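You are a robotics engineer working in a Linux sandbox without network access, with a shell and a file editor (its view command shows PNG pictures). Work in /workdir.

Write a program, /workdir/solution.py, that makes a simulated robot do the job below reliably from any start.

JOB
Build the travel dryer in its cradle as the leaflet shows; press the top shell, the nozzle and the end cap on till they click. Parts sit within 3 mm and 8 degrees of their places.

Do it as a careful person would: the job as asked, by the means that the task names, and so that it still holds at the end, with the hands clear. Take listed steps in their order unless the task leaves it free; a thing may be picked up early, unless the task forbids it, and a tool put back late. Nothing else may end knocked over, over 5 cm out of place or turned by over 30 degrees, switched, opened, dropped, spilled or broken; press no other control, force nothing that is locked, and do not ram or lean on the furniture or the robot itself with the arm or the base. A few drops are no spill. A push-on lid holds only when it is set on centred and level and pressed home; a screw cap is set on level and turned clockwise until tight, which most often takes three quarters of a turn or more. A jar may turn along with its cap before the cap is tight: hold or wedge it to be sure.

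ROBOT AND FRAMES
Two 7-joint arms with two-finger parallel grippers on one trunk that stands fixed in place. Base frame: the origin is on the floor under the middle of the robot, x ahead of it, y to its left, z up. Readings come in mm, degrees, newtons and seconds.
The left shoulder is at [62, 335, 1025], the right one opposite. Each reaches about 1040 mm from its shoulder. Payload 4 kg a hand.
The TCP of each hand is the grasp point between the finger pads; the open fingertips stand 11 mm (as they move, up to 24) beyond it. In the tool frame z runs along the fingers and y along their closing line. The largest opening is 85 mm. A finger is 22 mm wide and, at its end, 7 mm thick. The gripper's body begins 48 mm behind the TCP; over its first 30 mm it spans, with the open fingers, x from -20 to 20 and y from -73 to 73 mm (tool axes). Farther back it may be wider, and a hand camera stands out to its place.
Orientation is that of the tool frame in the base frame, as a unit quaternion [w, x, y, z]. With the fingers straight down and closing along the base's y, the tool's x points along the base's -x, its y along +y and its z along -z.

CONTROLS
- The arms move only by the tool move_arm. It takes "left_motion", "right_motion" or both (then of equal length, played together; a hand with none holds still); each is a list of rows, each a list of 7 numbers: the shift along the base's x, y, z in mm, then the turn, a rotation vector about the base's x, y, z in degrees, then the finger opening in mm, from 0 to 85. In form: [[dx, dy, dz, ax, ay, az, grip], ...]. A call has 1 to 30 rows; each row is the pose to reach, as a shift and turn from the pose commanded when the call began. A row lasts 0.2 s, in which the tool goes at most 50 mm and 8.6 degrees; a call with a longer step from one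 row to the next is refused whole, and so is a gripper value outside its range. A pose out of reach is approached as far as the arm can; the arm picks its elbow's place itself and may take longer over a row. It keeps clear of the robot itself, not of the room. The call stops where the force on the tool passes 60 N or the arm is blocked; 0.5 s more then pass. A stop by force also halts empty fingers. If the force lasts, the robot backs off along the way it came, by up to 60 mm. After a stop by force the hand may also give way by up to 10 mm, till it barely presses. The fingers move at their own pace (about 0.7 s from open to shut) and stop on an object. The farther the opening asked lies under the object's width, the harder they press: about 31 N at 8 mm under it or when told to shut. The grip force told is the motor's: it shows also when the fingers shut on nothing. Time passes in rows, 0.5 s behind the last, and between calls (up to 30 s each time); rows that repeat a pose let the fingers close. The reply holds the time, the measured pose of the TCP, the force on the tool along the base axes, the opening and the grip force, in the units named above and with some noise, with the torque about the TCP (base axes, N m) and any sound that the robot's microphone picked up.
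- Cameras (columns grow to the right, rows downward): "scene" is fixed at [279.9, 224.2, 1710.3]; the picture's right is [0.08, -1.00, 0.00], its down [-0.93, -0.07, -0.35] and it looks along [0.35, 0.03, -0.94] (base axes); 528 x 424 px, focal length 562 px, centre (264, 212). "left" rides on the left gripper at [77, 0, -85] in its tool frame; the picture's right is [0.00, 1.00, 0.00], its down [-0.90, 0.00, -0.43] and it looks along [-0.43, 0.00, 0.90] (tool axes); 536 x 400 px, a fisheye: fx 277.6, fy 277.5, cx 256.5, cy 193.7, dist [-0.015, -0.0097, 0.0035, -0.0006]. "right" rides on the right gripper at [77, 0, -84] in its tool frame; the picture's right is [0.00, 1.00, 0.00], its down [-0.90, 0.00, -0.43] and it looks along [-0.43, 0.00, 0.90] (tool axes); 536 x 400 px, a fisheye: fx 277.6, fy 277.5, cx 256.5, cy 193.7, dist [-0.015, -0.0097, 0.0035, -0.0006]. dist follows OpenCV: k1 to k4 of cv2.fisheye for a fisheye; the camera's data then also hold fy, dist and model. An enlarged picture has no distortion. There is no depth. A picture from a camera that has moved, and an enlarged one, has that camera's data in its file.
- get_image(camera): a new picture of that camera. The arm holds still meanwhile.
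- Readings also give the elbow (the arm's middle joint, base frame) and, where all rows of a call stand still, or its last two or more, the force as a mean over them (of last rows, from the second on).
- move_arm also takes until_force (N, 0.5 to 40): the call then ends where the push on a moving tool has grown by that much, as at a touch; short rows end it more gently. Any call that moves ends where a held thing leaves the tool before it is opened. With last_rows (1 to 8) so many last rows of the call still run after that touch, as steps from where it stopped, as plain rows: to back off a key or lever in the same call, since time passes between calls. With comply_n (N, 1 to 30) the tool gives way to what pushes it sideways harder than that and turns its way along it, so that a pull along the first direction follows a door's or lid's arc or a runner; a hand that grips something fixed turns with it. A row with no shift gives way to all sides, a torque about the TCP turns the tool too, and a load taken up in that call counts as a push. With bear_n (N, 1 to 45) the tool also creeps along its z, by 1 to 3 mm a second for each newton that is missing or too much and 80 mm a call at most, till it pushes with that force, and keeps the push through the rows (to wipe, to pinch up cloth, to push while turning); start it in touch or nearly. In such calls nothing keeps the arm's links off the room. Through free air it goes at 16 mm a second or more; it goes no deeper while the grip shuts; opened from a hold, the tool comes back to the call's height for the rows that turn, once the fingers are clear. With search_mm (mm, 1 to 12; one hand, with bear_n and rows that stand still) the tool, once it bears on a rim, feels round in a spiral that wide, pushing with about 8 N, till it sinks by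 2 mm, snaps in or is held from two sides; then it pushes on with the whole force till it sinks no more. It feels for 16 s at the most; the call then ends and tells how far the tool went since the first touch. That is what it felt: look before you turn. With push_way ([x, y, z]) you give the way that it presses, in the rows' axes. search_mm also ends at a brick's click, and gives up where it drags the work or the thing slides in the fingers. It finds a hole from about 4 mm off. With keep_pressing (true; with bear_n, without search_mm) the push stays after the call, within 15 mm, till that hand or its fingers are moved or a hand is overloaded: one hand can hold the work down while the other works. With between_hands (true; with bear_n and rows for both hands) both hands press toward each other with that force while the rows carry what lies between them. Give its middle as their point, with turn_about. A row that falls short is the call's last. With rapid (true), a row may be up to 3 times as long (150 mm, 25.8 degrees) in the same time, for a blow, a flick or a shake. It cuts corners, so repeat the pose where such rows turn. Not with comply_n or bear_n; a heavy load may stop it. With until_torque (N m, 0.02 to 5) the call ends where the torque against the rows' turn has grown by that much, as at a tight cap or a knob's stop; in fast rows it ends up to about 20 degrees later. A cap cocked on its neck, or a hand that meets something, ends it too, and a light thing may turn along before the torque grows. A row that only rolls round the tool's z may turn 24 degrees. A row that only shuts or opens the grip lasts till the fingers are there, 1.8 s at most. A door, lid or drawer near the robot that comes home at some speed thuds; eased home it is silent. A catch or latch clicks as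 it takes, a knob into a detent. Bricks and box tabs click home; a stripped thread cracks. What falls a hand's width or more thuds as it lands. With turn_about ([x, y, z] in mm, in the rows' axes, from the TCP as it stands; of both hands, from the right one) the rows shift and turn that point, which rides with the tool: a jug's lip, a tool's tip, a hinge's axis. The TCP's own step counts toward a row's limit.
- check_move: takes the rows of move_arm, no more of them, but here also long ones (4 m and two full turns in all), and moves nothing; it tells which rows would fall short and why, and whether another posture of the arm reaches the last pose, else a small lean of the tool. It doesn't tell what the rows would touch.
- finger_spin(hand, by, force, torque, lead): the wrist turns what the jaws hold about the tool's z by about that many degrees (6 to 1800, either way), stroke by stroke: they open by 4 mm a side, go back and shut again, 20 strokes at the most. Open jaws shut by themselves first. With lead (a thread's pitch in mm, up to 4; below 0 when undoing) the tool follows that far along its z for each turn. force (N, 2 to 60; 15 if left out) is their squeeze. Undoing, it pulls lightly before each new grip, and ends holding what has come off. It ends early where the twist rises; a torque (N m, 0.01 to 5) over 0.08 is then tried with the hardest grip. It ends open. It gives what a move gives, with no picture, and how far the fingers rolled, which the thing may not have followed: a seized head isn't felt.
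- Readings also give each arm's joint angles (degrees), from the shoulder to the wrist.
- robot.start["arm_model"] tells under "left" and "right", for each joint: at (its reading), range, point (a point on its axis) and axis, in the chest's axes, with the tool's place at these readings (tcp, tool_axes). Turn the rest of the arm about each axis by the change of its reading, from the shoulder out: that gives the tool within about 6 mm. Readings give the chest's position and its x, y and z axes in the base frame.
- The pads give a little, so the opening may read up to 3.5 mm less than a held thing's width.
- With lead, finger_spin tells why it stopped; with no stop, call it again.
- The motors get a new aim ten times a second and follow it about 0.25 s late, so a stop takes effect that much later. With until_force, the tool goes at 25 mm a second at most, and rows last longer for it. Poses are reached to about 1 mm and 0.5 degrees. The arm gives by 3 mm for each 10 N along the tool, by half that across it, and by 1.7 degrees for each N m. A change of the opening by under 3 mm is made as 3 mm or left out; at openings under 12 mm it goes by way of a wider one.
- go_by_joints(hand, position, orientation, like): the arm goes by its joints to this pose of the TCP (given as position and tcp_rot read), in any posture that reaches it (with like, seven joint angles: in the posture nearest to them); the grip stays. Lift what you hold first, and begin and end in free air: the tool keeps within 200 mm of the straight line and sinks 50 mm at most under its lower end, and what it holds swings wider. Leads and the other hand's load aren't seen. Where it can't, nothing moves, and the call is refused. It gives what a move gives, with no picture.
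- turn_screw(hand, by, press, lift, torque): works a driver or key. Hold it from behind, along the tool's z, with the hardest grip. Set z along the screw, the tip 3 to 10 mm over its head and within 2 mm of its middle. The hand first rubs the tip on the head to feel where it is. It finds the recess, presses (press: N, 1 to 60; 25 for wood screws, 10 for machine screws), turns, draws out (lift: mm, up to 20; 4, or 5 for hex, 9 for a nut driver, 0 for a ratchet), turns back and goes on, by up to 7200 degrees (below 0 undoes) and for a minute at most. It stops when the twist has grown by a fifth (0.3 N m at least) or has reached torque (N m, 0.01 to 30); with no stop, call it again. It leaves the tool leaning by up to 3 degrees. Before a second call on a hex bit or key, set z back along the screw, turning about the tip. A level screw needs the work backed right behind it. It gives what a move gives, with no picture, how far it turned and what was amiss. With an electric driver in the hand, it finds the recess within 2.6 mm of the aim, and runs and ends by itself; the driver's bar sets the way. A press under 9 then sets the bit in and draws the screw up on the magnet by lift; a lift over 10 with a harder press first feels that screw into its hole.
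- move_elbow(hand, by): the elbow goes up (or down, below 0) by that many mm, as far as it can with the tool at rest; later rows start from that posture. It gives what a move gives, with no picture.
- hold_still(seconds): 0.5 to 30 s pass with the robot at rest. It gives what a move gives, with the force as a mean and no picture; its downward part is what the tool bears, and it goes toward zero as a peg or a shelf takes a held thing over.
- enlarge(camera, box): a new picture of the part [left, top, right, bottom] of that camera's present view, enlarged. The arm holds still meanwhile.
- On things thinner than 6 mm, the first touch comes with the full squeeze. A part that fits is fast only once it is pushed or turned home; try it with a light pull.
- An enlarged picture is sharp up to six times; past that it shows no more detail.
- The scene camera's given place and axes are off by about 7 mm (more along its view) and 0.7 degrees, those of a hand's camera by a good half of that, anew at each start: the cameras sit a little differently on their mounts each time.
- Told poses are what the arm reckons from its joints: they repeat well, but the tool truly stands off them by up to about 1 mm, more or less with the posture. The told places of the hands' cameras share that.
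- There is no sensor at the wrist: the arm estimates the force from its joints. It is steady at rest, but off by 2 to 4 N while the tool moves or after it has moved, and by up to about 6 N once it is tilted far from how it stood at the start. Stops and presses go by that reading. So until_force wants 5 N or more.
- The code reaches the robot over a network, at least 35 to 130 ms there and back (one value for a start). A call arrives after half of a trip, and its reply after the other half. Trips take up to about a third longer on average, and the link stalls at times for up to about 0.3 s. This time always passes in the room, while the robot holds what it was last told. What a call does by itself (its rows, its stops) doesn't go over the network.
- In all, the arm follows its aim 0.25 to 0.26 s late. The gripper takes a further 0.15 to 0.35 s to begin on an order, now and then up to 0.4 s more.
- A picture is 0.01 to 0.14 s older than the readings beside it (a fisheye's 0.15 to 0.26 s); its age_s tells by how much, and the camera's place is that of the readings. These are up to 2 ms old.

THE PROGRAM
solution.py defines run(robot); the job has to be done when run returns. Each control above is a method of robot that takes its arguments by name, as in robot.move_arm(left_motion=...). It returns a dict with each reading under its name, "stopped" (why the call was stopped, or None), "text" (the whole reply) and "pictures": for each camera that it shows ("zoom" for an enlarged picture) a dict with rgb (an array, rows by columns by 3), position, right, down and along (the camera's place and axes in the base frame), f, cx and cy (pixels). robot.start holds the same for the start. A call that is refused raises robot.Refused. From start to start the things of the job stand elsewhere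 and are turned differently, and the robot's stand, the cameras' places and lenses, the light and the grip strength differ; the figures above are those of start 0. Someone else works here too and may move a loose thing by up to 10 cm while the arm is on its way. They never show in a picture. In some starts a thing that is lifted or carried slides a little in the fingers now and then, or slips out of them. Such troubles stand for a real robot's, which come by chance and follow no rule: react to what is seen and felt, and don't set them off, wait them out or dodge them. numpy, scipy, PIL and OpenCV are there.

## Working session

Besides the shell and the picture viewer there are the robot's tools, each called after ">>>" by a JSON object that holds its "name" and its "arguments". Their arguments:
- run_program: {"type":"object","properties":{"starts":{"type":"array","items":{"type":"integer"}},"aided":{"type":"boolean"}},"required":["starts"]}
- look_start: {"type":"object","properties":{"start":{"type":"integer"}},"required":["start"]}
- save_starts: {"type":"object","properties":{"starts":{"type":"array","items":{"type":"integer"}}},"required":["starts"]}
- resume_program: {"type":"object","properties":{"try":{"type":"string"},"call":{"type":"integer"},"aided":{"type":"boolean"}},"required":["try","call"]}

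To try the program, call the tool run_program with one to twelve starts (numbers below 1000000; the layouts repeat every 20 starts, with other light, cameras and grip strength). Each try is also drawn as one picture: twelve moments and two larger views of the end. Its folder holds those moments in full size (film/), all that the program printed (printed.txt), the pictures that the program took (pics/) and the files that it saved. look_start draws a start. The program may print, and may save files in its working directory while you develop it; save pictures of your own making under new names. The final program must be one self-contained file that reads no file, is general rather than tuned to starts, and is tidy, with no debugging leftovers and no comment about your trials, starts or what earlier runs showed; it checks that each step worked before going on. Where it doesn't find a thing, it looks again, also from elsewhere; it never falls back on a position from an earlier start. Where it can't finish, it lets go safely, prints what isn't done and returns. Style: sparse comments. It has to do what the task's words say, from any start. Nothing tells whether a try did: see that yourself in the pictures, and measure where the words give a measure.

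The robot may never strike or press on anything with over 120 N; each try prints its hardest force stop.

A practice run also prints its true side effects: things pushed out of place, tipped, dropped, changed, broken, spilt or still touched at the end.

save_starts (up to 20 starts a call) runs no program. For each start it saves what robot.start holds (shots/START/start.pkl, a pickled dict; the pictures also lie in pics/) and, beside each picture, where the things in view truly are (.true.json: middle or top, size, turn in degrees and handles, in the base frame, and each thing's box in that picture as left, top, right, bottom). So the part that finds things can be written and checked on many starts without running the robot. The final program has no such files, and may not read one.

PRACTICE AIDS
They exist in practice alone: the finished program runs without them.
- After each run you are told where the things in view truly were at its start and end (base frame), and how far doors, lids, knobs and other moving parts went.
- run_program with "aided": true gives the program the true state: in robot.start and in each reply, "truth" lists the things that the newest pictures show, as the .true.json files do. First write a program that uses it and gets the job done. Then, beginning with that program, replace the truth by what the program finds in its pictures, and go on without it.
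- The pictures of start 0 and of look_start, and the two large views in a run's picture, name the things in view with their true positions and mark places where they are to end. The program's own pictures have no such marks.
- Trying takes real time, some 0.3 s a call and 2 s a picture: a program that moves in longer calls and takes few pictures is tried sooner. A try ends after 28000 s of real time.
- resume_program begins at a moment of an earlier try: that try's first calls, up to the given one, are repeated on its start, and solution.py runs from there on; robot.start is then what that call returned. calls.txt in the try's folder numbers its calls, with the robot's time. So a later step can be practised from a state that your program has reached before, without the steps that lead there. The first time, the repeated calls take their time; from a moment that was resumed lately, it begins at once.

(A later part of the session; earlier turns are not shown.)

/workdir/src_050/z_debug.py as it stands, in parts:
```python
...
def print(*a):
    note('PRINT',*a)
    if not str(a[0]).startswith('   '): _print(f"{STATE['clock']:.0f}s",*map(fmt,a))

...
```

```bash
cd /workdir && sed -n 1,330p src/e_job.py
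```

```text
# ---------------------------------------------------------------- the bench

class Bench:
    """What is known of the things on the table, and the looks that keep it up to date."""

    def __init__(self, arm):
        self.arm, self.shell, self.poses, self.homes, self.leads, self.views = arm, None, {}, {}, [], []

    def seat(self, part):
        return self.shell @ pose(part.seat)

    def things(self, *but, hollow=False):
        fixed = [] if BOTTOM in but else [(TROUGH if hollow else BOTTOM.shape, self.shell), (CRADLE, self.shell)]
        return fixed + [(part.shape, T) for part, T in self.poses.items() if part not in but]

    def obstacles(self, *but):
        return self.things(*but, hollow=True) + [(SURROUNDINGS, self.shell)]

    def on_table(self, place):
        x, y, _ = at(inv(self.shell), place)
        return -230 < x < 130 and -460 < y < 300

    def seated(self, part, mm=3.0, degrees=8.0):
        return part in self.poses and part.same(self.poses[part], self.seat(part), mm, degrees)

    def laid_out(self, part):
        """Whether it rests upright on the table or in its rack, where its pose is known best."""
        T = self.poses[part]
        return part.upright(T) and abs(at(T, part.points)[:, 2].min() - TABLE - part.raised / 2) < 1.5 + part.raised

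    def remember(self, part, T):
        self.poses[part] = T
        if part.racked and self.laid_out(part) and (part not in self.homes or part.same(T, self.homes[part], 5, 10)):
            self.homes[part] = level = part.resting(-Z, yaw_of(T), O)
            level[:2, 3] = T[:2, 3]
            if part.same(T, level, 2, 4):
                self.poses[part] = level

    def find_shell(self):
        for y in 300, 420, 180, 60:
            view = self.arm.look(np.array([680, y, TABLE]), 220, 250)
            colours = view.sample(view.rgb, corners(range(560, 820, 8), range(y - 200, y + 200, 8), [TABLE])[None])[0]
            blueness = colours[:, 2] / (colours[:, 0] + 1)
            self.arm.lens.mat = np.median(colours[abs(blueness - np.sort(blueness)[-len(colours) // 4]) < 0.03], 0)
            if calibrate(view) < 0.6:
                continue
            for seen in sightings([view], BOTTOM, lambda place: 560 < place[0] < 840, [], BOTTOM.downs)[:2]:
                close = self.arm.look(at(seen.pose, [-45, 0, 0]), 125, 115)
                sure, _, self.shell = confirm([close], BOTTOM, seen.pose, [])
                note('shell', seen.sure, sure, self.shell) #D
                if sure > 0.5:
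                    self.views = [view]
                    return
        raise LookupError('the bottom shell is not to be seen in its cradle')

    def refit_shell(self, view, *more):
        """Follows the shell, which has a little play in its cradle; seated parts go with it."""
        T, share = fit(BOTTOM.shape, self.shell, [view], [1.5, 1.5, 0, 0, 0, 0.7], 2, [*self.things(BOTTOM), *more])
        note('refit', share, T) #D
        if share > 0.4:
            T = pose((T + self.shell)[:3, 3] / 2, rot(Z * (yaw_of(T) + yaw_of(self.shell)) / 2))
            self.poses |= {part: T @ inv(self.shell) @ U for part, U in self.poses.items() if self.seated(part)}
            self.shell = T

    def survey(self, heading=0, thorough=False):
        """Looks over the table for all the parts that aren't seated."""
        places = [(-55, 165), (-55, -40), (-55, -240)] + [(-140, -150), (-140, 100)] * thorough
        self.views = self.views[:not thorough] + [
            self.arm.look(at(self.shell, [x, y, TABLE - self.shell[2, 3]]), 220, 175, heading) for x, y in places]
        loose = [part for part in (TOP, SCREEN, CAPACITOR, HEATER, NOZZLE, MOTOR, BUTTON, CAP, INLET, SWITCH, GRILLE)
                 if not self.seated(part)]
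        others, self.leads = self.things(*loose), []
        for part in loose:
            found = sightings(self.views, part, self.on_table, others, part.downs[:None if thorough else 1])
            others += [(part.shape, seen.pose) for seen in found[:1] if seen.sure > 0.7]
            self.leads += found
            self.poses.pop(part, None)
        for seen in agreed(self.leads):
            self.remember(seen.part, seen.pose)
            note(seen.part, 'survey', seen.sure, seen.pose) #D

    def glance(self, part):
        """Updates the pose of a part that the hand hovers over, if it is still about where it was."""
        T = self.poses[part]
        place = at(T, part.middle)
        view = self.arm.view(place, 25 + 0.55 * part.size)
        found = sightings([view], part, lambda p: norm(p[:2] - place[:2]) < 15 + 0.3 * part.size, self.things(part),
                          part.downs[:1] if self.laid_out(part) else [], [T])
        sure, U = max(((seen.sure * (1.25 if part.same(seen.pose, T, 7, 12) else 1), seen.pose) for seen in found),
                      key=lambda seen: seen[0])
        note(part, 'glance', [s.sure for s in found[:3]], U) #D
        if sure > 0.53:
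            self.remember(part, U)
        return sure > 0.53

    def examine(self, part, place, within=25):
        """Looks closely from two sides for the part, in whatever way it lies. Returns the surest sighting."""
        place, within = np.array([*place[:2], TABLE + 30]), within + 0.4 * part.size
        views = [self.arm.look(place, 90 + within / 2, 15 + 1.1 * within, heading) for heading in (-65, 65)]
        found = sightings(views, part, lambda p: norm(p[:2] - place[:2]) < within, self.things(part), part.downs)[:2]
        # A pose that needs no support but the table is preferred to one that fits about as well.
        free = [pinpoint(views, part, seen.pose, self.things(part)) for seen in found]
        if max((seen.sure for seen in found + free), default=0) < 0.65:
            free += tumbled(views, part, place, within, self.things(part, hollow=True))
        found += [Sighting(0.87 * sure, part, T) for sure, _, T in free if supported(part, T, self.things(part, hollow=True))]
        if part in self.poses and norm((self.seat(part)[:3, 3] - place)[:2]) < within:
            found.append(pinpoint(views, part, self.seat(part), self.things(part, *INNARDS * part.big)))
        if part in self.poses:
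            found = [seen._replace(sure=seen.sure * (1.25 if part.same(seen.pose, self.poses[part], 4, 10) else 1)) for seen in found]
        found.sort(key=lambda seen: -seen.sure)
        note(part, 'examine', place, [s.sure for s in found[:4]], found[0].pose if found else None, truth_of(part)) #D
        return found[0] if found else Sighting(0.0, part, None)

    def likely_places(self, part, near):
        """Places to examine for a lost part, each with how far round it to look."""
        if near is not None:
            view = self.arm.look(np.array([*near[:2], TABLE]), 190, 170)
            leads = sightings([view], part, self.on_table, self.things(part), part.downs)
            note(part, 'leads', [s.sure for s in leads[:4]], [s.pose[:2, 3] for s in leads[:4]], truth_of(part)) #D
            yield from ((at(seen.pose, part.middle), 25) for seen in leads[:2] if seen.sure > 0.45)
            if norm((near - self.shell[:3, 3])[:2]) < 200:
                yield at(self.shell, [-40, 0, 0]), 95
            yield from ((at(seen.pose, part.middle), 25) for seen in leads[:3] if seen.sure > 0.3)
        for heading in 0, 75, -75:
            self.survey(heading, True)
            self.poses.pop(part, None)
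            leads = [seen for seen in self.leads if seen.part is part]
            note(part, 'leads', [s.sure for s in leads[:4]], [s.pose[:2, 3] for s in leads[:4]]) #D
            yield from ((at(seen.pose, part.middle), 25) for seen in leads[:3] if seen.sure > 0.3)
            yield at(self.shell, [-40, heading / 2, 0]), 95

    def search(self, part, near):
        """Finds a part that isn't where it was thought to be."""
        self.poses.pop(part, None)
        tried, found = [], []
        for place, within in self.likely_places(part, near):
            if any(norm((place - other)[:2]) < 15 for other in tried):
                continue
            tried.append(place)
            seen = self.examine(part, place, within)
            if within > 25 and seen.sure > 0.25:
                seen = self.examine(part, at(seen.pose, part.middle))
            found.append(seen)
            best = max(found, key=lambda seen: seen.sure)
            if best.sure > max(0.38, 0.57 - 0.03 * len(found)):
                self.remember(part, best.pose)
                return
        raise LookupError(f'the {part.name} is nowhere to be seen')

    def locate(self, part):
        """Measures the part's pose from two sides, or searches for it if it is gone."""
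        place = at(self.poses[part], part.middle)
        seen = self.examine(part, place)
        if seen.sure > (0.35 if seen.sure and part.same(seen.pose, self.poses[part], 5, 12) else 0.5):
            self.remember(part, seen.pose)
        else:
            self.search(part, place)

    def sits(self, part, view):
        """Whether the part sits in its place; if this view leaves a doubt, it is looked at from two sides."""
        seat, others = self.seat(part), self.things(part, *INNARDS * part.big)
        T, share = fit(part.shape, seat, [view], [1.5, 1.5, 0.3 + 2 * part.big, 2, 2, 2], 2, others)
        good, _ = rate(view, part, T, others, share)
        note(part, 'sits', good, (inv(seat) @ T)[:3, 3], rotvec(inv(seat) @ T), truth_of(part)) #D
        self.poses[part] = T
        if good < 0.4 or not self.seated(part, 2.5 + 3 * part.big, 6):
            self.poses[part] = seat
            self.locate(part)
        if self.seated(part, 3.5 + 4 * part.big):
            self.poses[part] = seat
        return self.seated(part)

    def spots(self, part):
        """Free places on the mat, well within reach, the nearest to the part first."""
        places = at(self.shell, corners(range(-170, 60, 15), range(-240, 230, 15), [TABLE - self.shell[2, 3]]))
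        places = places[norm((places - SHOULDER)[:, :2]) < 690]
        ring = np.array([R @ X * r for R in map(rot, np.outer(range(0, 360, 30), Z)) for r in (0.3, 0.6)]) * part.size
        points = places[:, None] + ring
        mat = np.max([view.sample(view.stuff['mat'], points) * view.inside(view.project(points)) for view in self.views], 0)
        free = places[part.big | ((mat > 0.5).mean(1) > 0.95)]
        free = [p for p in free if clearance(np.vstack([p + ring + z * Z for z in (10, 35)]), self.things(part)) > 8]
        free.sort(key=lambda p: norm(p - self.poses[part][:3, 3]))
        return free[:24:2] + free[24::7]


# ---------------------------------------------------------------- the job

# Offsets at which a part is offered to its place, till it goes in.
TRIES = [(0, 0), (-1, 0), (0, 1.2), (0, -1.2), (1, 0), (-1.2, 1.2), (-1.2, -1.2), (1.2, 1.2), (1.2, -1.2),
         (-2.2, 0), (0, 2.4), (0, -2.4), (2.2, 0)]
CLICKING = [TOP, NOZZLE, CAP]


class Job:
    def __init__(self, robot):
        self.arm = Arm(robot)
        self.bench = Bench(self.arm)
        self.done, self.doubtful, self.rechecks = [], False, 0
        self.taken_from, self.last_seen, self.missed = None, {}, []

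    def misses(self, plan):
        """How often the fingers have failed in much the same grasp."""
        hand = plan.start @ plan.grasp.hand
        return sum(norm((hand - U)[:3, 3]) < 10 and min(abs(np.diag(inv(U) @ hand))) > 0.92 for U in self.missed)

    def plan(self, part):
        """How to take the part: to its seat if that can be done, else to a better place or side."""
        bench, arm = self.bench, self.arm
        T, seat, things = bench.poses[part], bench.seat(part), bench.obstacles(part)
        direct = seating_plans(part, T, seat, things) if bench.laid_out(part) else []
        direct.sort(key=lambda found: found[0] + 5 * self.misses(found[1])
                    + abs(stance(found[1].start @ found[1].grasp.hand)[3] - arm.stance[3]) / 300)

        def candidates():
            yield from (plan for _, plan in direct[:4])
            if not part.racked or part in bench.homes:
                yield from moving_plans(part, T, seat, things, bench.spots(part), bench.homes.get(part))

        for plan in itertools.islice((plan for plan in candidates() if self.misses(plan) < 2), 12):
            take, put = (U @ plan.grasp.hand for U in (plan.start, seat if plan.end is None else plan.end))
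            if arm.can_follow([backed(take, STANDOFF), take, shifted(take, 50 * Z), shifted(put, 40 * Z), put]):
                note(part, 'take', stance(take), 'put', stance(put), plan.grasp.width, plan.end is None) #D
                return plan
        return None

    def approach(self, part):
        """Brings the open hand over the part, and sees that it is still there. Returns the plan, if there is one."""
        bench, arm = self.bench, self.arm
        located = part not in bench.poses
        if located:
            bench.search(part, self.last_seen.get(part))
        plan = self.plan(part)
        for _ in range(3):
            if plan is not None:
                arm.grip = min(85, plan.grasp.width + PLAY)
                arm.travel(backed(plan.start @ plan.grasp.hand, STANDOFF))
            if plan is None or (located and not bench.laid_out(part)) or not bench.glance(part):
                if located:
                    break
                bench.locate(part)
                located = True
            plan = self.plan(part)
            if plan is not None:
                left = inv(arm.tcp) @ backed(plan.start @ plan.grasp.hand, STANDOFF)
                if norm(left[:3, 3]) < 25 and norm(rotvec(left)) < 25:
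                    break
        return plan

    def drag(self, part):
        """Draws a part that can't be gripped where it lies into the open."""
        bench, arm = self.bench, self.arm
        for hand, shift in itertools.islice(drag_plans(part, bench.poses[part], bench.obstacles(part)), 6):
            if arm.can_follow([backed(hand, 40), hand, shifted(hand, shift)]):
                note(part, 'drag', stance(hand), shift) #D
                arm.grip = 0
                arm.travel(backed(hand, 40))
                arm.touch(shifted(hand, -3 * Z))
                arm.play([np.r_[shift * k / 12, O] for k in range(13)], bear_n=6, push_way=[0, 0, -1])
                arm.go(backed(shifted(hand, shift + 8 * Z), 40), 20)
                bench.poses[part] = shifted(bench.poses[part], shift)
                return bench.locate(part)
        raise Mishap('the hand has no way to take it')

    def take(self, part, plan):
        """Grips the part. Returns its pose in the tool frame."""
        bench, arm, width, hand = self.bench, self.arm, plan.grasp.width, plan.start @ plan.grasp.hand
        arm.grip = min(85, width + PLAY)
        if norm((arm.tcp - backed(hand, STANDOFF))[:3, 3]) > 25:
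            arm.travel(backed(hand, STANDOFF))
        arm.go_exactly(backed(hand, 35))
        self.missed.append(hand)
        if arm.touch(hand, 7) > 3:
            raise Mishap('the fingers met something on their way down')
        arm.set_grip(width - 9)
        note(part, 'grip', arm.opening, (inv(hand) @ arm.tcp)[:3, 3]) #D
        held, share = inv(plan.grasp.hand), 1.0
        held[[0, 2], 3] = (inv(arm.tcp) @ plan.start)[[0, 2], 3]
        if plan.end is None:
            view = arm.view(at(plan.start, part.middle), 20 + 0.55 * part.size)
            T, share = fit(part.shape, arm.tcp @ held, [view], [1, 0.5, 0, 0, 0.3, 0], 1.5,
                           bench.things(part) + [RACKS] * part.racked, arm.tcp[:3, :3])
            note(part, 'in hand', share, (inv(arm.tcp) @ T - held)[:3, 3]) #D
            held[0, 3] += np.clip((inv(arm.tcp) @ T - held)[0, 3], -1.5, 1.5) / 2
        if abs(arm.opening - width) > 2.5 or share < 0.45 - 0.1 * part.big:
            arm.set_grip(max(width, arm.opening) + PLAY)
            raise Mishap('it is not between the fingers as it should be')
        self.missed.clear()
        self.taken_from = part, plan.start, arm.tcp
        del bench.poses[part]
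        return held

    def carry(self, part, held, T):
        arm, hand = self.arm, T @ inv(held)
        points = np.vstack([hand_points(round(arm.opening)), at(held, part.cloud)])
        arm.travel(hand, carrying_height(arm.tcp, hand, points, self.bench.obstacles()), 30)

    def let_go(self):
        arm = self.arm
        arm.set_grip(max(15, arm.opening + 7))
        self.taken_from = None
        arm.go(backed(arm.tcp, 50), 25)

    def lower(self, hand, enough, offsets=TRIES):
        """Feels for the offset at which the hand sinks to its aim. Returns how far it stays short of that."""
        arm, tries = self.arm, []
        for offset in offsets:
            aim = shifted(hand, [*offset, -0.5])
            arm.go_exactly(shifted(aim, Z * (max(tries)[0] + 4 if tries else 15)))
            tries.append((arm.touch(aim), offset))
            note('short', tries[-1], (arm.tcp - hand)[:3, 3], arm.force) #D
            if tries[-1][0] < enough:
                return tries[-1][0]
            arm.go(shifted(arm.tcp, 4 * Z))
        aim = shifted(hand, [*min(tries)[1], -0.5])
        arm.go_exactly(shifted(aim, Z * (max(tries)[0] + 4)))
        return arm.touch(aim, 10)

    def put_down(self, part, held, T):
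        arm, hand = self.arm, T @ inv(held)
        self.carry(part, held, shifted(T, 15 * Z))
        if part in (SCREEN, GRILLE):
            self.lower(hand, 2.5, [(0, 0), (0, 1.5), (0, -1.5), (0, 3), (0, -3)])
        arm.touch(shifted(hand, -(5 + part.raised) * Z))
        self.let_go()
        self.bench.poses[part] = T

    def hover(self, part, held, offset):
        """Holds the part off its seat and measures both anew. Returns its pose in the tool frame."""
```

```bash
cd /workdir && sed -n 330,800p src/e_job.py; cat src/z_debug.py xd.py build.py dev.py
```

```text
        """Holds the part off its seat and measures both anew. Returns its pose in the tool frame."""
        bench, arm = self.bench, self.arm
        self.carry(part, held, bench.seat(part) @ pose(offset))
        view = arm.view(at(bench.shell, 0.5 * np.array(part.seat) + [-20, 0, 10]), 95)
        # It may have slid down between the pads, which doesn't show on the discs, seen edge on.
        if part not in (SCREEN, GRILLE):
            T, share = max((fit(part.shape, shifted(arm.tcp @ held, -mm * Z), [view], [0.3, 0.3, 2, 0, 0.7, 0], 1.5,
                                bench.things(), arm.tcp[:3, :3]) for mm in (0, 3.5, 7)), key=lambda found: found[1])
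            slid = (arm.tcp @ held - T)[2, 3] - 0.4
            note(part, 'slid', slid, share) #D
            if 1.8 < slid < 10 and share > 0.6:
                held = inv(arm.tcp) @ shifted(arm.tcp @ held, -slid * Z)
        if part in INNARDS:
            bench.refit_shell(view, (part.shape, arm.tcp @ held))
        return held

    def insert(self, part, held):
        bench, arm = self.bench, self.arm
        held = self.hover(part, held, Z * (12 - part.points[:, 2].min() + 20 * part.big))
        if self.lower(bench.seat(part) @ pose(-0.6 * X * part.big) @ inv(held), 2.6 + 0.6 * part.big) > 8:
            raise Mishap('it does not go into its place')
        self.let_go()
        view = arm.view(at(bench.shell, 0.5 * np.array(part.seat) + [-20, 0, 10]), 95)
        if part in INNARDS:
            bench.poses[part] = bench.seat(part)
            bench.refit_shell(view)
        if not bench.sits(part, view):
            raise Mishap('it does not sit in its place')

    def square_shells(self):
        """Pinches both shells at the mouth, the rear and the handle, which brings them flush."""
        arm = self.arm
        for x, y, width, heading in (0, -73.5, 46, -90), (0, 74.5, 51, -90), (-125.5, 14, 36, 0):
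            hand = self.bench.shell @ hand_pose(np.r_[x, y, fingertip(width) - 6, heading, O])
            arm.grip = width + 2 * PLAY
            arm.travel(shifted(hand, 25 * Z), TABLE + 110)
            if arm.touch(hand) < 2:
                arm.set_grip(width - 4)
                note('pinch', arm.opening) #D
                arm.set_grip(width + PLAY)
        arm.go(lifted(arm.tcp, TABLE + 110), 25)

    def press_top(self):
        """Presses on the top shell with the closed fingertips. Returns whether it clicked."""
        arm, before = self.arm, self.arm.clicks
        for x, y, z, force in (-42, 14, 14, 32), (0, 8, 30, 36), (-55, 14, 14, 44):
            hand = self.bench.shell @ hand_pose(np.r_[x, y, z + fingertip(0), 0, O])
            arm.grip = 0
            arm.travel(shifted(hand, 15 * Z), TABLE + 110)
            if arm.touch(shifted(hand, -3 * Z)) < 10:
                arm.play([np.zeros(6)] * 14, bear_n=force, comply_n=2)
            note('pressed', force, (arm.tcp - hand)[:3, 3], arm.force, arm.sounds) #D
            arm.go(shifted(hand, 30 * Z), 15)
            if arm.clicks > before:
                break
        return arm.clicks > before

    def close_shell(self):
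        self.square_shells()
        if self.arm.clicks < 1 and not self.press_top():
            raise Mishap('it does not click')

    def ease_off(self, way):
        for _ in range(3):
            if abs(self.arm.force @ way) > 3:
                self.arm.play([np.r_[0.85 * (self.arm.force @ way) * way, O]] * 2)

    def gap(self, part, held):
        """How far the held end piece is from being home."""
        return (inv(self.bench.seat(part)) @ self.arm.tcp @ held)[1, 3] * np.sign(part.seat[1])

    def shove(self, part, held, way):
        """Pushes the end piece along the barrel till it clicks or sticks. Returns whether it clicked."""
        arm, seat = self.arm, self.bench.seat(part)
        for wiggle in [O] * 12 + [X, Z, -X, -Z] * 2:
            push, gap, heard = -arm.force @ way, self.gap(part, held), len(arm.sounds)
            if gap < -9 or push > 10 and gap > 6.5:
                break
            # Under the nozzle's push the dryer rides up in its cradle and turns; the hand turns along.
            aim = np.clip((push - 3) / 12, 0, 1) * np.array([-1.3, -1.5, 2.6]) if part is NOZZLE else -0.6 * X
            turn = seat[:3, :3] @ np.clip(aim + 1.5 * wiggle - rotvec(inv(seat) @ arm.tcp @ held), -1.5, 1.5)
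            arm.play([np.r_[way * 3.5 * (push < 25), turn]])
            note(part, 'push', self.gap(part, held), arm.force, rotvec(inv(seat) @ arm.tcp @ held), arm.sounds) #D
            if 'snap' in arm.sounds[heard:] and self.gap(part, held) < 1.5:
                return True
        return False

    def holds(self, part, held, way):
        """Pulls lightly at the end piece. If it isn't fast, this draws it off the barrel."""
        arm = self.arm
        for _ in range(16):
            gap = self.gap(part, held)
            if gap > 17 or gap < 3 and arm.force @ way > 6.5:
                break
            arm.play([np.r_[-3 * way, O]])
            note(part, 'pull', self.gap(part, held), arm.force, arm.sounds) #D
        self.ease_off(way)
        return self.gap(part, held) < 3

    def push_home(self, part, held):
        """Pushes the end piece home and lets go of it if it stays there."""
        arm, way = self.arm, -np.sign(part.seat[1]) * self.bench.shell[:3, 1]
        for _ in range(2):
            clicked = self.shove(part, held, way)
            self.ease_off(way)
            if clicked:
                break
        if not (clicked and arm.clicks > CLICKING.index(part)) and not self.holds(part, held, way):
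            return False
        self.let_go()
        self.bench.poses[part] = self.bench.seat(part)
        return True

    def push_on(self, part, held):
        """Slides the nozzle or the end cap onto the barrel till it clicks."""
        bench, arm = self.bench, self.arm
        out, entered = np.sign(part.seat[1]) * Y, 0
        held = self.hover(part, held, 24 * out)
        for dx, dz in (0, 0), (0, 1.3), (0, -1.3), (1.3, 0), (-1.3, 0), (1.2, 1.8), (-1.2, 1.8), (1.2, -1.8), (-1.2, -1.8):
            def off(mm):
                return bench.seat(part) @ pose(mm * out + [dx, 0, dz], rot(-X * (part is CAP))) @ inv(held)

            arm.go(off(18))
            arm.go(off(17))
            arm.go(off(5), 3, np.inf)
            note(part, 'enter', dx, dz, self.gap(part, held), arm.force) #D
            if self.gap(part, held) > (9.8 if part is NOZZLE else 7.5):
                self.ease_off(bench.shell[:3, 1])
            elif self.push_home(part, held):
                return
            elif (entered := entered + 1) == 3:
                break
        arm.go(off(24))
        raise Mishap('it does not click onto the barrel')

    def push_again(self, part):
        """Grips an end piece that is on the barrel and pushes it home."""
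        bench, arm = self.bench, self.arm
        grasp = next(g for g in seating_grasps(part) if g.hand[1, 0] * part.seat[1] > 0)
        along = (inv(bench.seat(part)) @ bench.poses[part])[1, 3]
        held = self.take(part, Plan(grasp, bench.seat(part) @ pose(along * Y), None))
        self.taken_from = part, bench.homes[part], bench.homes[part] @ inv(held)
        if not self.push_home(part, held):
            self.push_on(part, held)

    def secure(self):
        """Sees to it that all the parts which have clicked are still fast; one may pop out as the next goes on."""
        clicked = [part for part in CLICKING if part in self.done]
        if self.arm.clicks < len(clicked):
            self.press_top()
        if self.arm.clicks < len(clicked) and self.rechecks < 2:
            self.rechecks += 1
            self.done = [part for part in self.done if part not in (NOZZLE, CAP)]

    def review(self):
        """Looks whether the parts that were seated still are."""
        bench = self.bench
        view = self.arm.look(at(bench.shell, [-45, 0, 0]), 125, 115)
        bench.refit_shell(view)
        self.done, self.doubtful = [part for part in self.done if bench.sits(part, view)], False

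    def recover(self):
        """Puts back what the hand still holds, and brings the hand clear."""
        arm = self.arm
        if self.taken_from is not None:
            part, T, hand = self.taken_from
            self.last_seen[part] = arm.tcp[:3, 3]
            if arm.opening > arm.grip + 3:
                arm.travel(shifted(hand, 15 * Z), TABLE + 125, 30)
                arm.touch(hand)
                self.let_go()
                self.bench.poses[part] = T
        self.taken_from = None
        arm.go(backed(arm.tcp, 20), 25, 10)
        arm.go(lifted(arm.tcp, TABLE + 125), 25, 25)

    def advance(self, part):
        """Takes the next step with this part. Returns whether it is in its place then."""
        bench = self.bench
        if part is TOP and self.arm.clicks > 0:
            bench.poses[part] = bench.seat(part)
            self.close_shell()
            return True
        if part in (NOZZLE, CAP) and bench.seated(part, 11, 12):
            self.push_again(part)
            return True
        plan = self.approach(part)
        if plan is None:
            self.drag(part)
            return False
        held = self.take(part, plan)
        if plan.end is not None:
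            self.put_down(part, held, plan.end)
            return False
        if part in (NOZZLE, CAP):
            self.push_on(part, held)
        else:
            self.insert(part, held)
        if part is TOP:
            self.close_shell()
        return True

    def run(self):
        bench, troubled, steps = self.bench, False, Counter()
        self.arm.park_other()
        bench.find_shell()
        bench.survey()
        while todo := [part for part in PARTS if part not in self.done]:
            part = todo[0]
            steps[part] += 1
            if steps[part] > 14:
                raise LookupError(f'the {part.name} will not go into its place')
            try:
                if troubled:
                    troubled = False
                    self.recover()
                if part is TOP and self.doubtful and TOP in bench.poses and bench.laid_out(TOP):
                    self.review()
                elif self.advance(part):
                    self.done.append(part)
                    self.secure()
            except Mishap as mishap:
                print(f'{part.name}: {mishap}; trying again')
                troubled = self.doubtful = True


def run(robot):
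    job = Job(robot)
    try:
        job.run()
    except (Mishap, LookupError, robot.Refused) as reason:
        print(f'Giving up: {reason}. Not done:', ', '.join(part.name for part in PARTS if part not in job.done))
    for _ in range(3):
        with suppress(Mishap, robot.Refused):
            job.recover()
            break

import pickle, time, os
cv2.setNumThreads(1)
STATE={'n':0,'clock':0,'truth':{}}
LOG=open('log.txt','w',buffering=1)
def fmt(a):
    if isinstance(a,Part): return a.name
    if isinstance(a,np.ndarray) and a.shape==(4,4): return 'T'+fmt(a[:3,3])+fmt(rotvec(a))
    if isinstance(a,(np.ndarray,list,tuple)): return '['+' '.join(fmt(x) for x in a)+']'
    if isinstance(a,(float,np.floating)): return f'{a:.2f}' if abs(a)<1 else f'{a:.1f}'
    return str(a)
def note(*a):
    LOG.write(f"{STATE['clock']:.0f}s c{getattr(STATE['job'].arm.robot,'n',0) if 'job' in STATE and hasattr(STATE['job'],'arm') else 0} p{STATE['n']} "+' '.join(map(fmt,a))+'\n')
def trace(arm,rows,options,reply):
    STATE['clock']=reply['clock']
    if reply['stopped'] and 'until_force' not in options or 'heard' in reply['text'] or 'search_mm' in options:
        note('  !',reply['stopped'],reply['text'].partition('heard')[2][:40],arm.stance[:4],arm.opening, reply['text'][-250:].replace('\n',' ') if 'search_mm' in options else '')
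def keep(arm,reply):
    STATE['n']+=1
    P=dict(reply['pictures']['zoom']); P['tool']=(arm.tcp[:3,3],arm.tcp[:3,:3]); P['w']=arm.opening; P['truth']=reply.get('truth'); P['lens']=(arm.lens.mount,arm.lens.mat)
    b=STATE['job'].bench; P['shell']=b.shell; P['poses']={p.name:T for p,T in b.poses.items()}
    P['rgb']=cv2.imencode('.png',P['rgb'])[1]
    pickle.dump(P,open(f"v{STATE['n']}.pkl",'wb'))
_init=Job.__init__
def init(self,robot):
    STATE['job']=self; _init(self,robot)
Job.__init__=init
_print=print
def print(*a):
    note('PRINT',*a)
    if not str(a[0]).startswith('   '): _print(f"{STATE['clock']:.0f}s",*map(fmt,a))

class Counting:
    def __init__(s,r): s._r=r; s.start=r.start; s.Refused=r.Refused; s.n=0
    def __getattr__(s,k):
        def f(**kw):
            out=getattr(s._r,k)(**kw); s.n+=1
            if out.get('truth'): STATE['truth'].update({t['name']:t for t in out['truth']})
            return out
        return f
_run=run
def run(robot): _run(Counting(robot))
def truth(job,*names):
    r=job.arm.robot.get_image(camera='scene')
    return ' | '.join(f"{t['name'][:6]} {[int(x) for x in t['centre']]} {int(t['yaw'])} {t['tilt']}" for t in r['truth'] if any(n in t['name'] for n in names))
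def resumed(robot,run,k):
    P=pickle.load(open(f'/workdir/runs/{run}/v{k}.pkl','rb')); S=pickle.load(open(f"/workdir/shots/{int(run.split('start')[1])%20}/start.pkl",'rb'))
    robot=Counting(robot); now=robot.start if 'left_position' in robot.start else robot.hold_still(seconds=.5); robot.start=S
    job=Job(robot); job.arm.read(now); job.arm.lens=Lens(*P['lens']); BY={p.name:p for p in PARTS}; job.arm.sounds.clear()
    job.bench.shell=P['shell']; job.bench.poses={BY[n]:T for n,T in P['poses'].items()}; job.arm.grip=job.arm.opening
    return job
def truth_of(part):
    t=STATE['truth'].get({'nozzle':'slim nozzle'}.get(part.name,part.name))
    return '' if t is None else f"TRUE {[int(x) for x in t['centre']]} {int(t['yaw'])} {t['tilt']}"

import random
def run(robot):
    R=random.Random(int(abs(robot.start['left_position'][0]*10+robot.start['pictures']['scene']['position'][0]*100)))
    todo=R.sample(DROPPABLE,NDROP); carry0=Job.carry; note('will drop',todo)
    def carry(self,part,held,T):
        if part not in todo: return carry0(self,part,held,T)
        todo.remove(part); arm,hand=self.arm,T@inv(held)
        points=np.vstack([hand_points(round(arm.opening)),at(held,part.cloud)])
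        h=carrying_height(arm.tcp,hand,points,self.bench.obstacles()); a,b=stance(lifted(arm.tcp,h)),stance(lifted(hand,h))
        f=R.random(); arm.go(hand_pose(a),30); arm.go(hand_pose(a+(b-a)*f),30)
        g=arm.grip; arm.set_grip(arm.opening+5); arm.set_grip(g)
        note('DROP',part,f,truth(self,part.name.split()[-1]))
        raise Mishap('it slipped from the fingers')
    Job.carry=carry
    _run(Counting(robot))
DROPPABLE=PARTS; NDROP=2
import sys,glob
dev=len(sys.argv)>1
s=''.join(open(f).read() for f in sorted(glob.glob('/workdir/src/[a-e]_*.py')))
if dev:
    s+=open('/workdir/src/z_debug.py').read()
    for x in sys.argv[2:]: s+=open(x).read()
else: s=''.join(l for l in s.splitlines(True) if not l.rstrip().endswith('#D'))
compile(s,'solution.py','exec'); open('/workdir/solution.py','w').write(s); print(s.count('\n'),'lines')
import glob,pickle,os
for f in sorted(glob.glob('/workdir/src/[a-e]_*.py')): exec(compile(open(f).read(),f,'exec'))
from mont import mont
np.set_printoptions(precision=2,suppress=True,linewidth=200)
BY={p.name:p for p in PARTS+[BOTTOM]}; SHAPES={k:p.shape for k,p in BY.items()}
NAME={'slim nozzle':'nozzle'}
def loadP(path):
    P=pickle.load(open(path,'rb'))
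    if isinstance(P,dict) and 'lens' in P: P['rgb']=cv2.imdecode(P['rgb'],1)
    return P
def V(run,k):
    P=loadP(glob.glob(f'/workdir/runs/{run:03d}_*')[0]+f'/v{k}.pkl' if isinstance(run,int) else f'/workdir/runs/{run}/v{k}.pkl'); v=mkview(P,Lens(*P['lens'])); v.P=P; v.shell=P['shell']; v.poses={BY[n]:T for n,T in P['poses'].items()}; return v
def note(*a): pass
def mkview(P,mount):
    return View(P,pose(*P['tool']),min(85,P['w']),mount)
def mount0(P):
    C=np.stack([P[k] for k in('right','down','along')],1); return pose(C.T@(P['position']-P['tool'][0]))
def draw(view,shape,T,others=(),im=None,up=1,crop=False):
    if im is None:
        im=(255*(view.rgb[...,::-1]/255)**.7).astype(np.uint8); im=cv2.resize(im,None,fx=up,fy=up,interpolation=cv2.INTER_CUBIC)
    p,al,ac,tr,st=view.edges(shape,T,others); ol=tr>.5
    uv=(view.project(p)+.5)*up-.5
    for q,o in zip(uv,ol): cv2.circle(im,(int(q[0]*16),int(q[1]*16)),14,(0,255,0) if o else (255,0,255),-1,cv2.LINE_AA,4)
    if crop and len(uv):
        c=(uv.min(0)+uv.max(0))/2; r=np.ptp(uv,axis=0).max()*.62; im=cv2.resize(cv2.getRectSubPix(im,(int(2*r),int(2*r)),tuple(c.tolist())),(crop,crop),interpolation=cv2.INTER_AREA)
    return im
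def truth_pose(t):
    n=NAME.get(t['name'],t['name']); c=np.array(t['centre']); y=t['yaw']
    if n=='bottom shell': return pose(c+[53,0,14.6])
    R=rot(Z*{'heater':y+180,'fan motor':y+112.5}.get(n,0 if n in('nozzle','end cap','mouth grille','intake screen') else y+90))
    P=np.vstack([s.points for s in SHAPES[n]]); return pose(c-R@((P.min(0)+P.max(0))/2),R)

def lens0(P):
    L=Lens(mount0(P)); v=mkview(P,L)
    g=np.stack(np.meshgrid(np.arange(560,820,4.),np.arange(100,500,4.),[740.],indexing='ij'),-1)[:,:,0]
    c=v.sample(v.rgb,g).reshape(-1,3); L.mat=np.median(c[c[:,2]>c[:,0]*.95],0); return L
def cal(n):
    M,m,T=pickle.load(open(f'runs/021_start{n}/cal.pk','rb')); return Lens(M,m),T
def lens3():
    Ps=[loadP(f) for f in sorted(glob.glob('/workdir/runs/005_start3/f*.pkl'))]
    m=np.mean([mount0(P)[:3,3] for P in Ps],0); x=loadP('/workdir/runs/005_start3/cal.pk')
    L=Lens(pose(m)@pose(x[3:6],rot(x[:3]))); L.mat=np.array([113.,128,130]); return L
def truth_of(part): return ''
```

```bash
cd /workdir && sed -n 25,150p src/b_vision.py; cat ed.py q.py tt.py; nproc
```

```text
class Lens:
    """What is learnt about the hand camera: its place against the told one, and the mat's colour in it."""
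    mount: np.ndarray
    mat: np.ndarray = field(default_factory=lambda: np.full(3, 120.0))


class View:
    """An enlarged picture of the hand camera."""

    def __init__(self, picture, tcp, opening, lens):
        self.rgb = cv2.GaussianBlur(picture['rgb'].astype(np.float32), (0, 0), 0.7)
        self.tone = np.sqrt(self.rgb)
        self.f, self.centre = picture['f'], np.array([picture['cx'], picture['cy']]) - 0.5
        self.told = pose(tcp[:3, 3], np.stack([picture[k] for k in ('right', 'down', 'along')], 1))
        self.tcp, self.opening, self.lens, self.slants = tcp, opening, lens, {}
        self.hand = [Solid(corners(*box), edged=False) for box in gripper(opening)[:1] + gripper(opening)[3:]]

    @property
    def camera(self):
        return self.told @ self.lens.mount

    @cached_property
    def colours(self):
        r, g, b = cv2.split(np.log(cv2.GaussianBlur(self.rgb, (0, 0), 1.0) / self.lens.mat.astype(np.float32) + 0.08))
        return cv2.merge([(r + g + b) / 3, r - g, b - g])

    @cached_property
    def stuff(self):
        """For each material, how well each pixel's colour fits it against the best-fitting one (0 to 1)."""
        odds = {name: (1 + (((self.colours - np.float32(mean)) / np.float32(spread)) ** 2).sum(2) / 5) ** -4
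                for name, (mean, spread) in STUFFS.items()}
        best = np.maximum(np.max(list(odds.values()), 0), 1e-3)
        maps = {name: (value / best) ** 0.7 for name, value in odds.items()}
        for name in 'cream', 'silver':
            maps[name] = np.maximum(maps[name], 0.7 * maps['white'])
        light = np.log(self.blur(self.rgb.mean(2), 0.4) / self.lens.mat.mean() + 0.15).astype(np.float32)
        rough = np.clip(self.blur(abs(light - self.blur(light, 1.5)), 2) / 0.05 - 0.5, 0, 1)
        return maps | {'holes': maps['black'] * rough, 'hollow': maps['black'] * (1 - rough)}

    @cached_property
    def grain(self):
        """Pixels per mm on the table in the middle of the picture."""
        return self.f / norm(self.on_plane(np.array(self.rgb.shape[1::-1]) / 2, TABLE + 10) - self.camera[:3, 3])

    def blur(self, image, mm):
        return cv2.GaussianBlur(image, (0, 0), mm * self.grain)

    def slant(self, mm):
        """The direction of the picture's edges, as cosine and sine of the doubled angle, fading where they are faint."""
        if mm not in self.slants:
            tone = self.blur(self.tone, 0.4)
            gx, gy = (cv2.Sobel(tone, cv2.CV_32F, *d) * max(1, 0.5 * self.grain) / 8 for d in ((1, 0), (0, 1)))
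            xx, yy, xy = (self.blur(g.sum(2), mm) for g in (gx * gx, gy * gy, gx * gy))
            self.slants[mm] = cv2.merge([xx - yy, 2 * xy]) / (xx + yy + 0.02)[..., None]
        return self.slants[mm]

    def project(self, points):
        local = at(inv(self.camera), points)
        return self.f * local[..., :2] / np.maximum(local[..., 2:], 1) + self.centre

    def inside(self, pixels, margin=2):
        return ((pixels > margin) & (pixels < np.array(self.rgb.shape[1::-1]) - 1 - margin)).all(-1)

    def on_plane(self, pixels, height):
        C = self.camera
        rays = ((np.asarray(pixels, float) - self.centre) / self.f) @ C[:3, :2].T + C[:3, 2]
        return C[:3, 3] + rays * ((height - C[2, 3]) / np.minimum(rays[..., 2], -0.05))[..., None]

    def sample(self, image, points):
        pixels = self.project(points).astype(np.float32)
        return cv2.remap(image, pixels, None, cv2.INTER_LINEAR, borderMode=cv2.BORDER_REPLICATE)

    def hidden(self, points, things):
        hidden = np.zeros(len(points), bool)
        for solids, T in things:
            eye, local = at(inv(T), self.camera[:3, 3]), at(inv(T), points)
            for solid in solids:
                hidden |= solid.hides(eye, local)
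        return hidden

    def edges(self, shape, T, others):
        """The shape's edge points in sight. Unless others is None, the hand and these things may hide some."""
        found, eye = [], at(inv(T), self.camera[:3, 3])
        for solid in shape:
            p, along, n1, n2 = solid.edges.transpose(1, 0, 2)
            sight = unit(eye - p)
            front1, front2 = dot(n1, sight), dot(n2, sight)
            outline = front1 * front2 < 0
            keep = (outline | ((front1 > 0) & (front2 > 0) & (dot(n1, n2) < 0.8))) & (abs(dot(along, sight)) < 0.95)
            grazed = (np.maximum(front1, front2) < 0.35) & (solid.stuff == 'red')
            trust = np.where(outline & ~grazed, 1, 0.2)
            p, along, n1, n2, sight, outline, trust = (a[keep] for a in (p, along, n1, n2, sight, outline, trust))
            across = unit(np.cross(along, sight))
            across *= np.sign(dot(across, n1 + n2) + 1e-9)[:, None]
            bulge = np.where(outline[:, None], across, unit(n1 + n2))
            p = p + solid.blunt * (bulge - (n1 + n2) / (1 + dot(n1, n2))[:, None])
            keep = np.ones(len(p), bool)
            for other in shape:
                if other is not solid:
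                    keep &= ~other.hides(eye, p)
            found.append([a[keep] for a in (at(T, p), along @ T[:3, :3].T, across @ T[:3, :3].T, trust,
                                            np.where(outline, solid.stuff, ''))])
        found = Edges(*map(np.concatenate, zip(*found)))
        pixels, outline = self.project(found.place), found.stuff != ''
        apart = cKDTree(pixels[outline]).query(pixels)[0] * norm(found.place - self.camera[:3, 3]) / self.f
        keep = self.inside(pixels, 4) & (outline | (apart > 2.5))
        if others is not None:
            keep &= ~self.hidden(found.place, [(self.hand, self.tcp), *others])
        return Edges(*(a[keep] for a in found))

    def spots(self, shape, T, others=()):
        """For each solid in sight, its material and the points that should show it."""
        found = []
        for solid in shape:
            points = at(T, solid.spots)
            rest = [other for other in shape if other is not solid]
            points = points[~self.hidden(points, [(rest, T), *others])]
            grazed = solid.stuff in ('holes', 'hollow') and abs(unit(self.camera[:3, 3] - T[:3, 3]) @ T[:3, 1]) < 0.6
            if len(points) > 3 and not grazed:
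                found.append((solid.stuff, points))
        return found

    def nearest_edges(self, edges, reach):
        """How far out from each edge point the picture's edge lies, how clear it is (0 to 1), and a pixel's size."""
        p, along, across, _, stuffs = edges
        pixel = np.median(norm(p - self.camera[:3, 3])) / self.f
def sub(f,a,b):
    p='/workdir/src/'+[x for x in __import__('os').listdir('/workdir/src') if x.startswith(f+'_')][0]; s=open(p).read()
    assert s.count(a)==1,(s.count(a),a); open(p,'w').write(s.replace(a,b))
import sys
exec(open('dev.py').read())
run=sys.argv[1]; ks=[int(k) for k in sys.argv[2].split(',')]
ims=[]
for k in ks:
    v=V(run,k); im=(255*(v.rgb[...,::-1]/255)**.7).astype(np.uint8)
    if len(sys.argv)>3:
        c=np.array([float(x) for x in sys.argv[3].split(',')]); p=at(v.shell,c[:3]); q=v.project(p); r=int(c[3]*v.f/norm(p-v.camera[:3,3]))
        im=cv2.getRectSubPix(im,(2*r,2*r),tuple(q.tolist()))
    im=cv2.resize(im,(500,500*im.shape[0]//im.shape[1]),interpolation=cv2.INTER_CUBIC); cv2.putText(im,str(k),(5,20),0,.7,(0,255,0),2); ims.append(im)
    print(k,[(t['name'][:6],t['centre'],t['yaw'],t['tilt']) for t in (v.P['truth'] or []) if len(sys.argv)>4 and any(n in t['name'] for n in sys.argv[4].split(','))])
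ims=[cv2.resize(i,(500,500)) for i in ims]
while len(ims)%3: ims.append(ims[0]*0)
cv2.imwrite('v/q.png',np.vstack([np.hstack(ims[i:i+3]) for i in range(0,len(ims),3)]))
import sys,pickle
run=sys.argv[1]; names=sys.argv[3].split(',')
a,b=map(int,sys.argv[2].split('-'))
for k in range(a,b+1):
    try: P=pickle.load(open(f'runs/{run}/v{k}.pkl','rb'))
    except Exception: continue
    print(k,' | '.join(f"{t['name'][:6]} {[round(x,1) for x in t['centre']]} {t['yaw']} {t['tilt']}" for t in (P['truth'] or []) if any(n in t['name'] for n in names)))
2
```

```bash
cd /workdir && cat runs/05[0-3]_*/log.txt | grep " sits " | python3 -c "
import sys,re,collections
d=collections.defaultdict(list)
for l in sys.stdin:
    m=re.match(r'\S+ \S+ \S+ (.*) sits (\S+)',l); d[m[1]].append(float(m[2]))
for k,v in d.items(): v.sort(); print(k,len(v),v[:8],v[len(v)//2])
"; grep -A1 " sits " runs/05[0-3]_*/log.txt | grep -B1 examine | cut -c1-230 | head -40
```

```text
intake screen 20 [0.79, 0.8, 0.82, 0.82, 0.83, 0.83, 0.84, 0.84] 0.86
mouth grille 19 [0.31, 0.32, 0.33, 0.33, 0.37, 0.38, 0.39, 0.4] 0.46
heater 19 [0.65, 0.65, 0.65, 0.66, 0.67, 0.68, 0.69, 0.76] 0.86
fan motor 19 [0.5, 0.51, 0.59, 0.63, 0.63, 0.66, 0.66, 0.67] 0.68
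switch block 19 [0.75, 0.76, 0.77, 0.79, 0.8, 0.8, 0.81, 0.83] 0.85
cold shot button 18 [0.79, 0.82, 0.84, 0.85, 0.86, 0.87, 0.88, 0.88] 0.91
cord inlet 18 [0.33, 0.36, 0.36, 0.37, 0.37, 0.38, 0.39, 0.39] 0.59
capacitor 18 [0.83, 0.83, 0.84, 0.85, 0.9, 0.91, 0.93, 0.93] 0.93
top shell 7 [0.74, 0.75, 0.76, 0.76, 0.76, 0.77, 0.79] 0.76
runs/053_start42/log.txt:165s c113 p22 fan motor sits 0.51 [-0.05 -1.8 0.08] [1.4 -0.37 0.50] TRUE [743, 268, 786] -97 90
runs/053_start42/log.txt-178s c119 p24 switch block examine [859.9 40.1 770.0] [0.34 0.33 0.32 0.31] T[855.7 84.0 764.0][56.6 -81.7 -53.6] TRUE [570, 87, 750] 125 0
--
runs/053_start42/log.txt:1029s c406 p95 mouth grille sits 0.39 [0.20 -0.15 -0.01] [-1.9 0.01 0.30] TRUE [743, 190, 786] 1 90
runs/053_start42/log.txt-1036s c410 p97 mouth grille examine [742.4 189.4 770.0] [0.58 0.41 0.40 0.36] T[742.4 188.4 783.3][-0.55 1.6 -1.5] TRUE [743, 190, 786] 1 90
--
runs/053_start42/log.txt:1036s c410 p97 cord inlet sits 0.38 [1.6 0.38 -0.08] [-0.58 0.31 -0.37] TRUE [618, 257, 785] -90 0
runs/053_start42/log.txt-1054s c414 p99 cord inlet examine [617.7 257.0 770.0] [1.1 0.93 0.56 0.51] T[617.3 257.3 782.8][0.19 2.3 -0.41] TRUE [618, 257, 785] -90 0
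--
runs/053_start44/log.txt:667s c421 p77 mouth grille sits 0.38 [-0.05 -0.13 -0.01] [-1.2 -0.04 0.59] TRUE [743, 290, 786] -180 90
runs/053_start44/log.txt-674s c425 p79 mouth grille examine [743.2 290.0 770.0] [0.57 0.45 0.43 0.42] T[743.0 289.0 783.7][-3.5 1.5 1.6] TRUE [743, 290, 786] -180 90
--
runs/053_start44/log.txt:674s c425 p79 cord inlet sits 0.37 [1.1 0.39 -0.10] [0.31 0.70 -0.85] TRUE [618, 357, 785] -90 0
runs/053_start44/log.txt-689s c429 p81 cord inlet examine [618.0 356.6 770.0] [1.0 0.90 0.90 0.90] T[617.5 357.3 782.5][0.25 3.4 0.07] TRUE [618, 357, 785] -90 0
--
runs/053_start46/log.txt:635s c428 p69 mouth grille sits 0.37 [0.01 -0.11 0.01] [-2.4 -0.01 1.2] TRUE [743, 240, 786] 0 90
runs/053_start46/log.txt-642s c432 p71 mouth grille examine [742.2 239.8 770.0] [0.60 0.45 0.33 0.33] T[741.8 240.0 782.7][-2.8 1.2 0.90] TRUE [743, 240, 786] 0 90
--
runs/053_start46/log.txt:642s c432 p71 cord inlet sits 0.33 [0.79 0.38 -0.09] [0.60 1.0 -1.4] TRUE [618, 307, 785] -90 0
runs/053_start46/log.txt-660s c436 p73 cord inlet examine [617.3 307.0 770.0] [0.98 0.86 0.86 0.86] T[616.3 307.2 783.3][0.71 3.2 -0.83] TRUE [618, 307, 785] -90 0
--
runs/053_start49/log.txt:344s c261 p46 mouth grille sits 0.33 [0.21 -0.65 0.01] [-3.1 0.23 0.54] TRUE [743, 240, 786] 0 90
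runs/053_start49/log.txt-351s c265 p48 mouth grille examine [742.9 239.4 770.0] [0.58 0.39 0.39 0.33] T[743.0 238.0 783.3][-3.7 3.0 0.72] TRUE [743, 240, 786] 0 90
--
runs/053_start49/log.txt:351s c265 p48 cord inlet sits 0.39 [1.3 -0.14 -0.10] [0.08 0.80 -0.75] TRUE [618, 307, 785] -90 0
runs/053_start49/log.txt-366s c269 p50 cord inlet examine [617.8 306.2 770.0] [1.1 0.94 0.94 0.53] T[616.8 306.5 782.0][0.26 4.2 -0.23] TRUE [618, 307, 785] -90 0
--
runs/053_start49/log.txt:490s c312 p58 mouth grille sits 0.31 [-0.06 -0.17 -0.03] [-2.0 0.10 0.34] TRUE [743, 240, 786] 6 90
runs/053_start49/log.txt-497s c316 p60 mouth grille examine [743.1 239.4 770.0] [0.62 0.45 0.29 0.28] T[743.0 238.7 783.3][-4.1 0.85 0.94] TRUE [743, 240, 786] 6 90
--
runs/053_start49/log.txt:497s c316 p60 cord inlet sits 0.36 [1.3 -0.35 -0.08] [0.17 0.72 -0.25] TRUE [618, 307, 785] -90 0
runs/053_start49/log.txt-512s c320 p62 cord inlet examine [617.9 306.2 770.0] [1.1 0.96 0.96 0.54] T[617.3 306.5 782.8][0.10 2.9 0.59] TRUE [618, 307, 785] -90 0
--
runs/053_start52/log.txt:415s c319 p47 mouth grille sits 0.32 [-0.23 -0.35 -0.01] [-2.3 0.15 0.67] TRUE [743, 240, 786] 1 90
runs/053_start52/log.txt-422s c323 p49 mouth grille examine [743.2 239.8 770.0] [0.57 0.43 0.34 0.32] T[743.0 240.0 783.5][-2.8 -1.7 1.6] TRUE [743, 240, 786] 1 90
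--
runs/053_start52/log.txt:422s c323 p49 cord inlet sits 0.36 [0.45 0.01 -0.06] [-0.16 0.90 -0.51] TRUE [618, 307, 785] -90 0
runs/053_start52/log.txt-441s c327 p51 cord inlet examine [617.8 306.1 770.0] [1.1 0.94 0.94 0.54] T[617.3 306.4 783.2][-0.09 2.6 0.51] TRUE [618, 307, 785] -90 0
--
runs/053_start53/log.txt:1003s c409 p106 cord inlet sits 0.37 [1.4 0.18 -0.09] [0.51 1.1 -0.98] TRUE [618, 257, 785] -90 0
```

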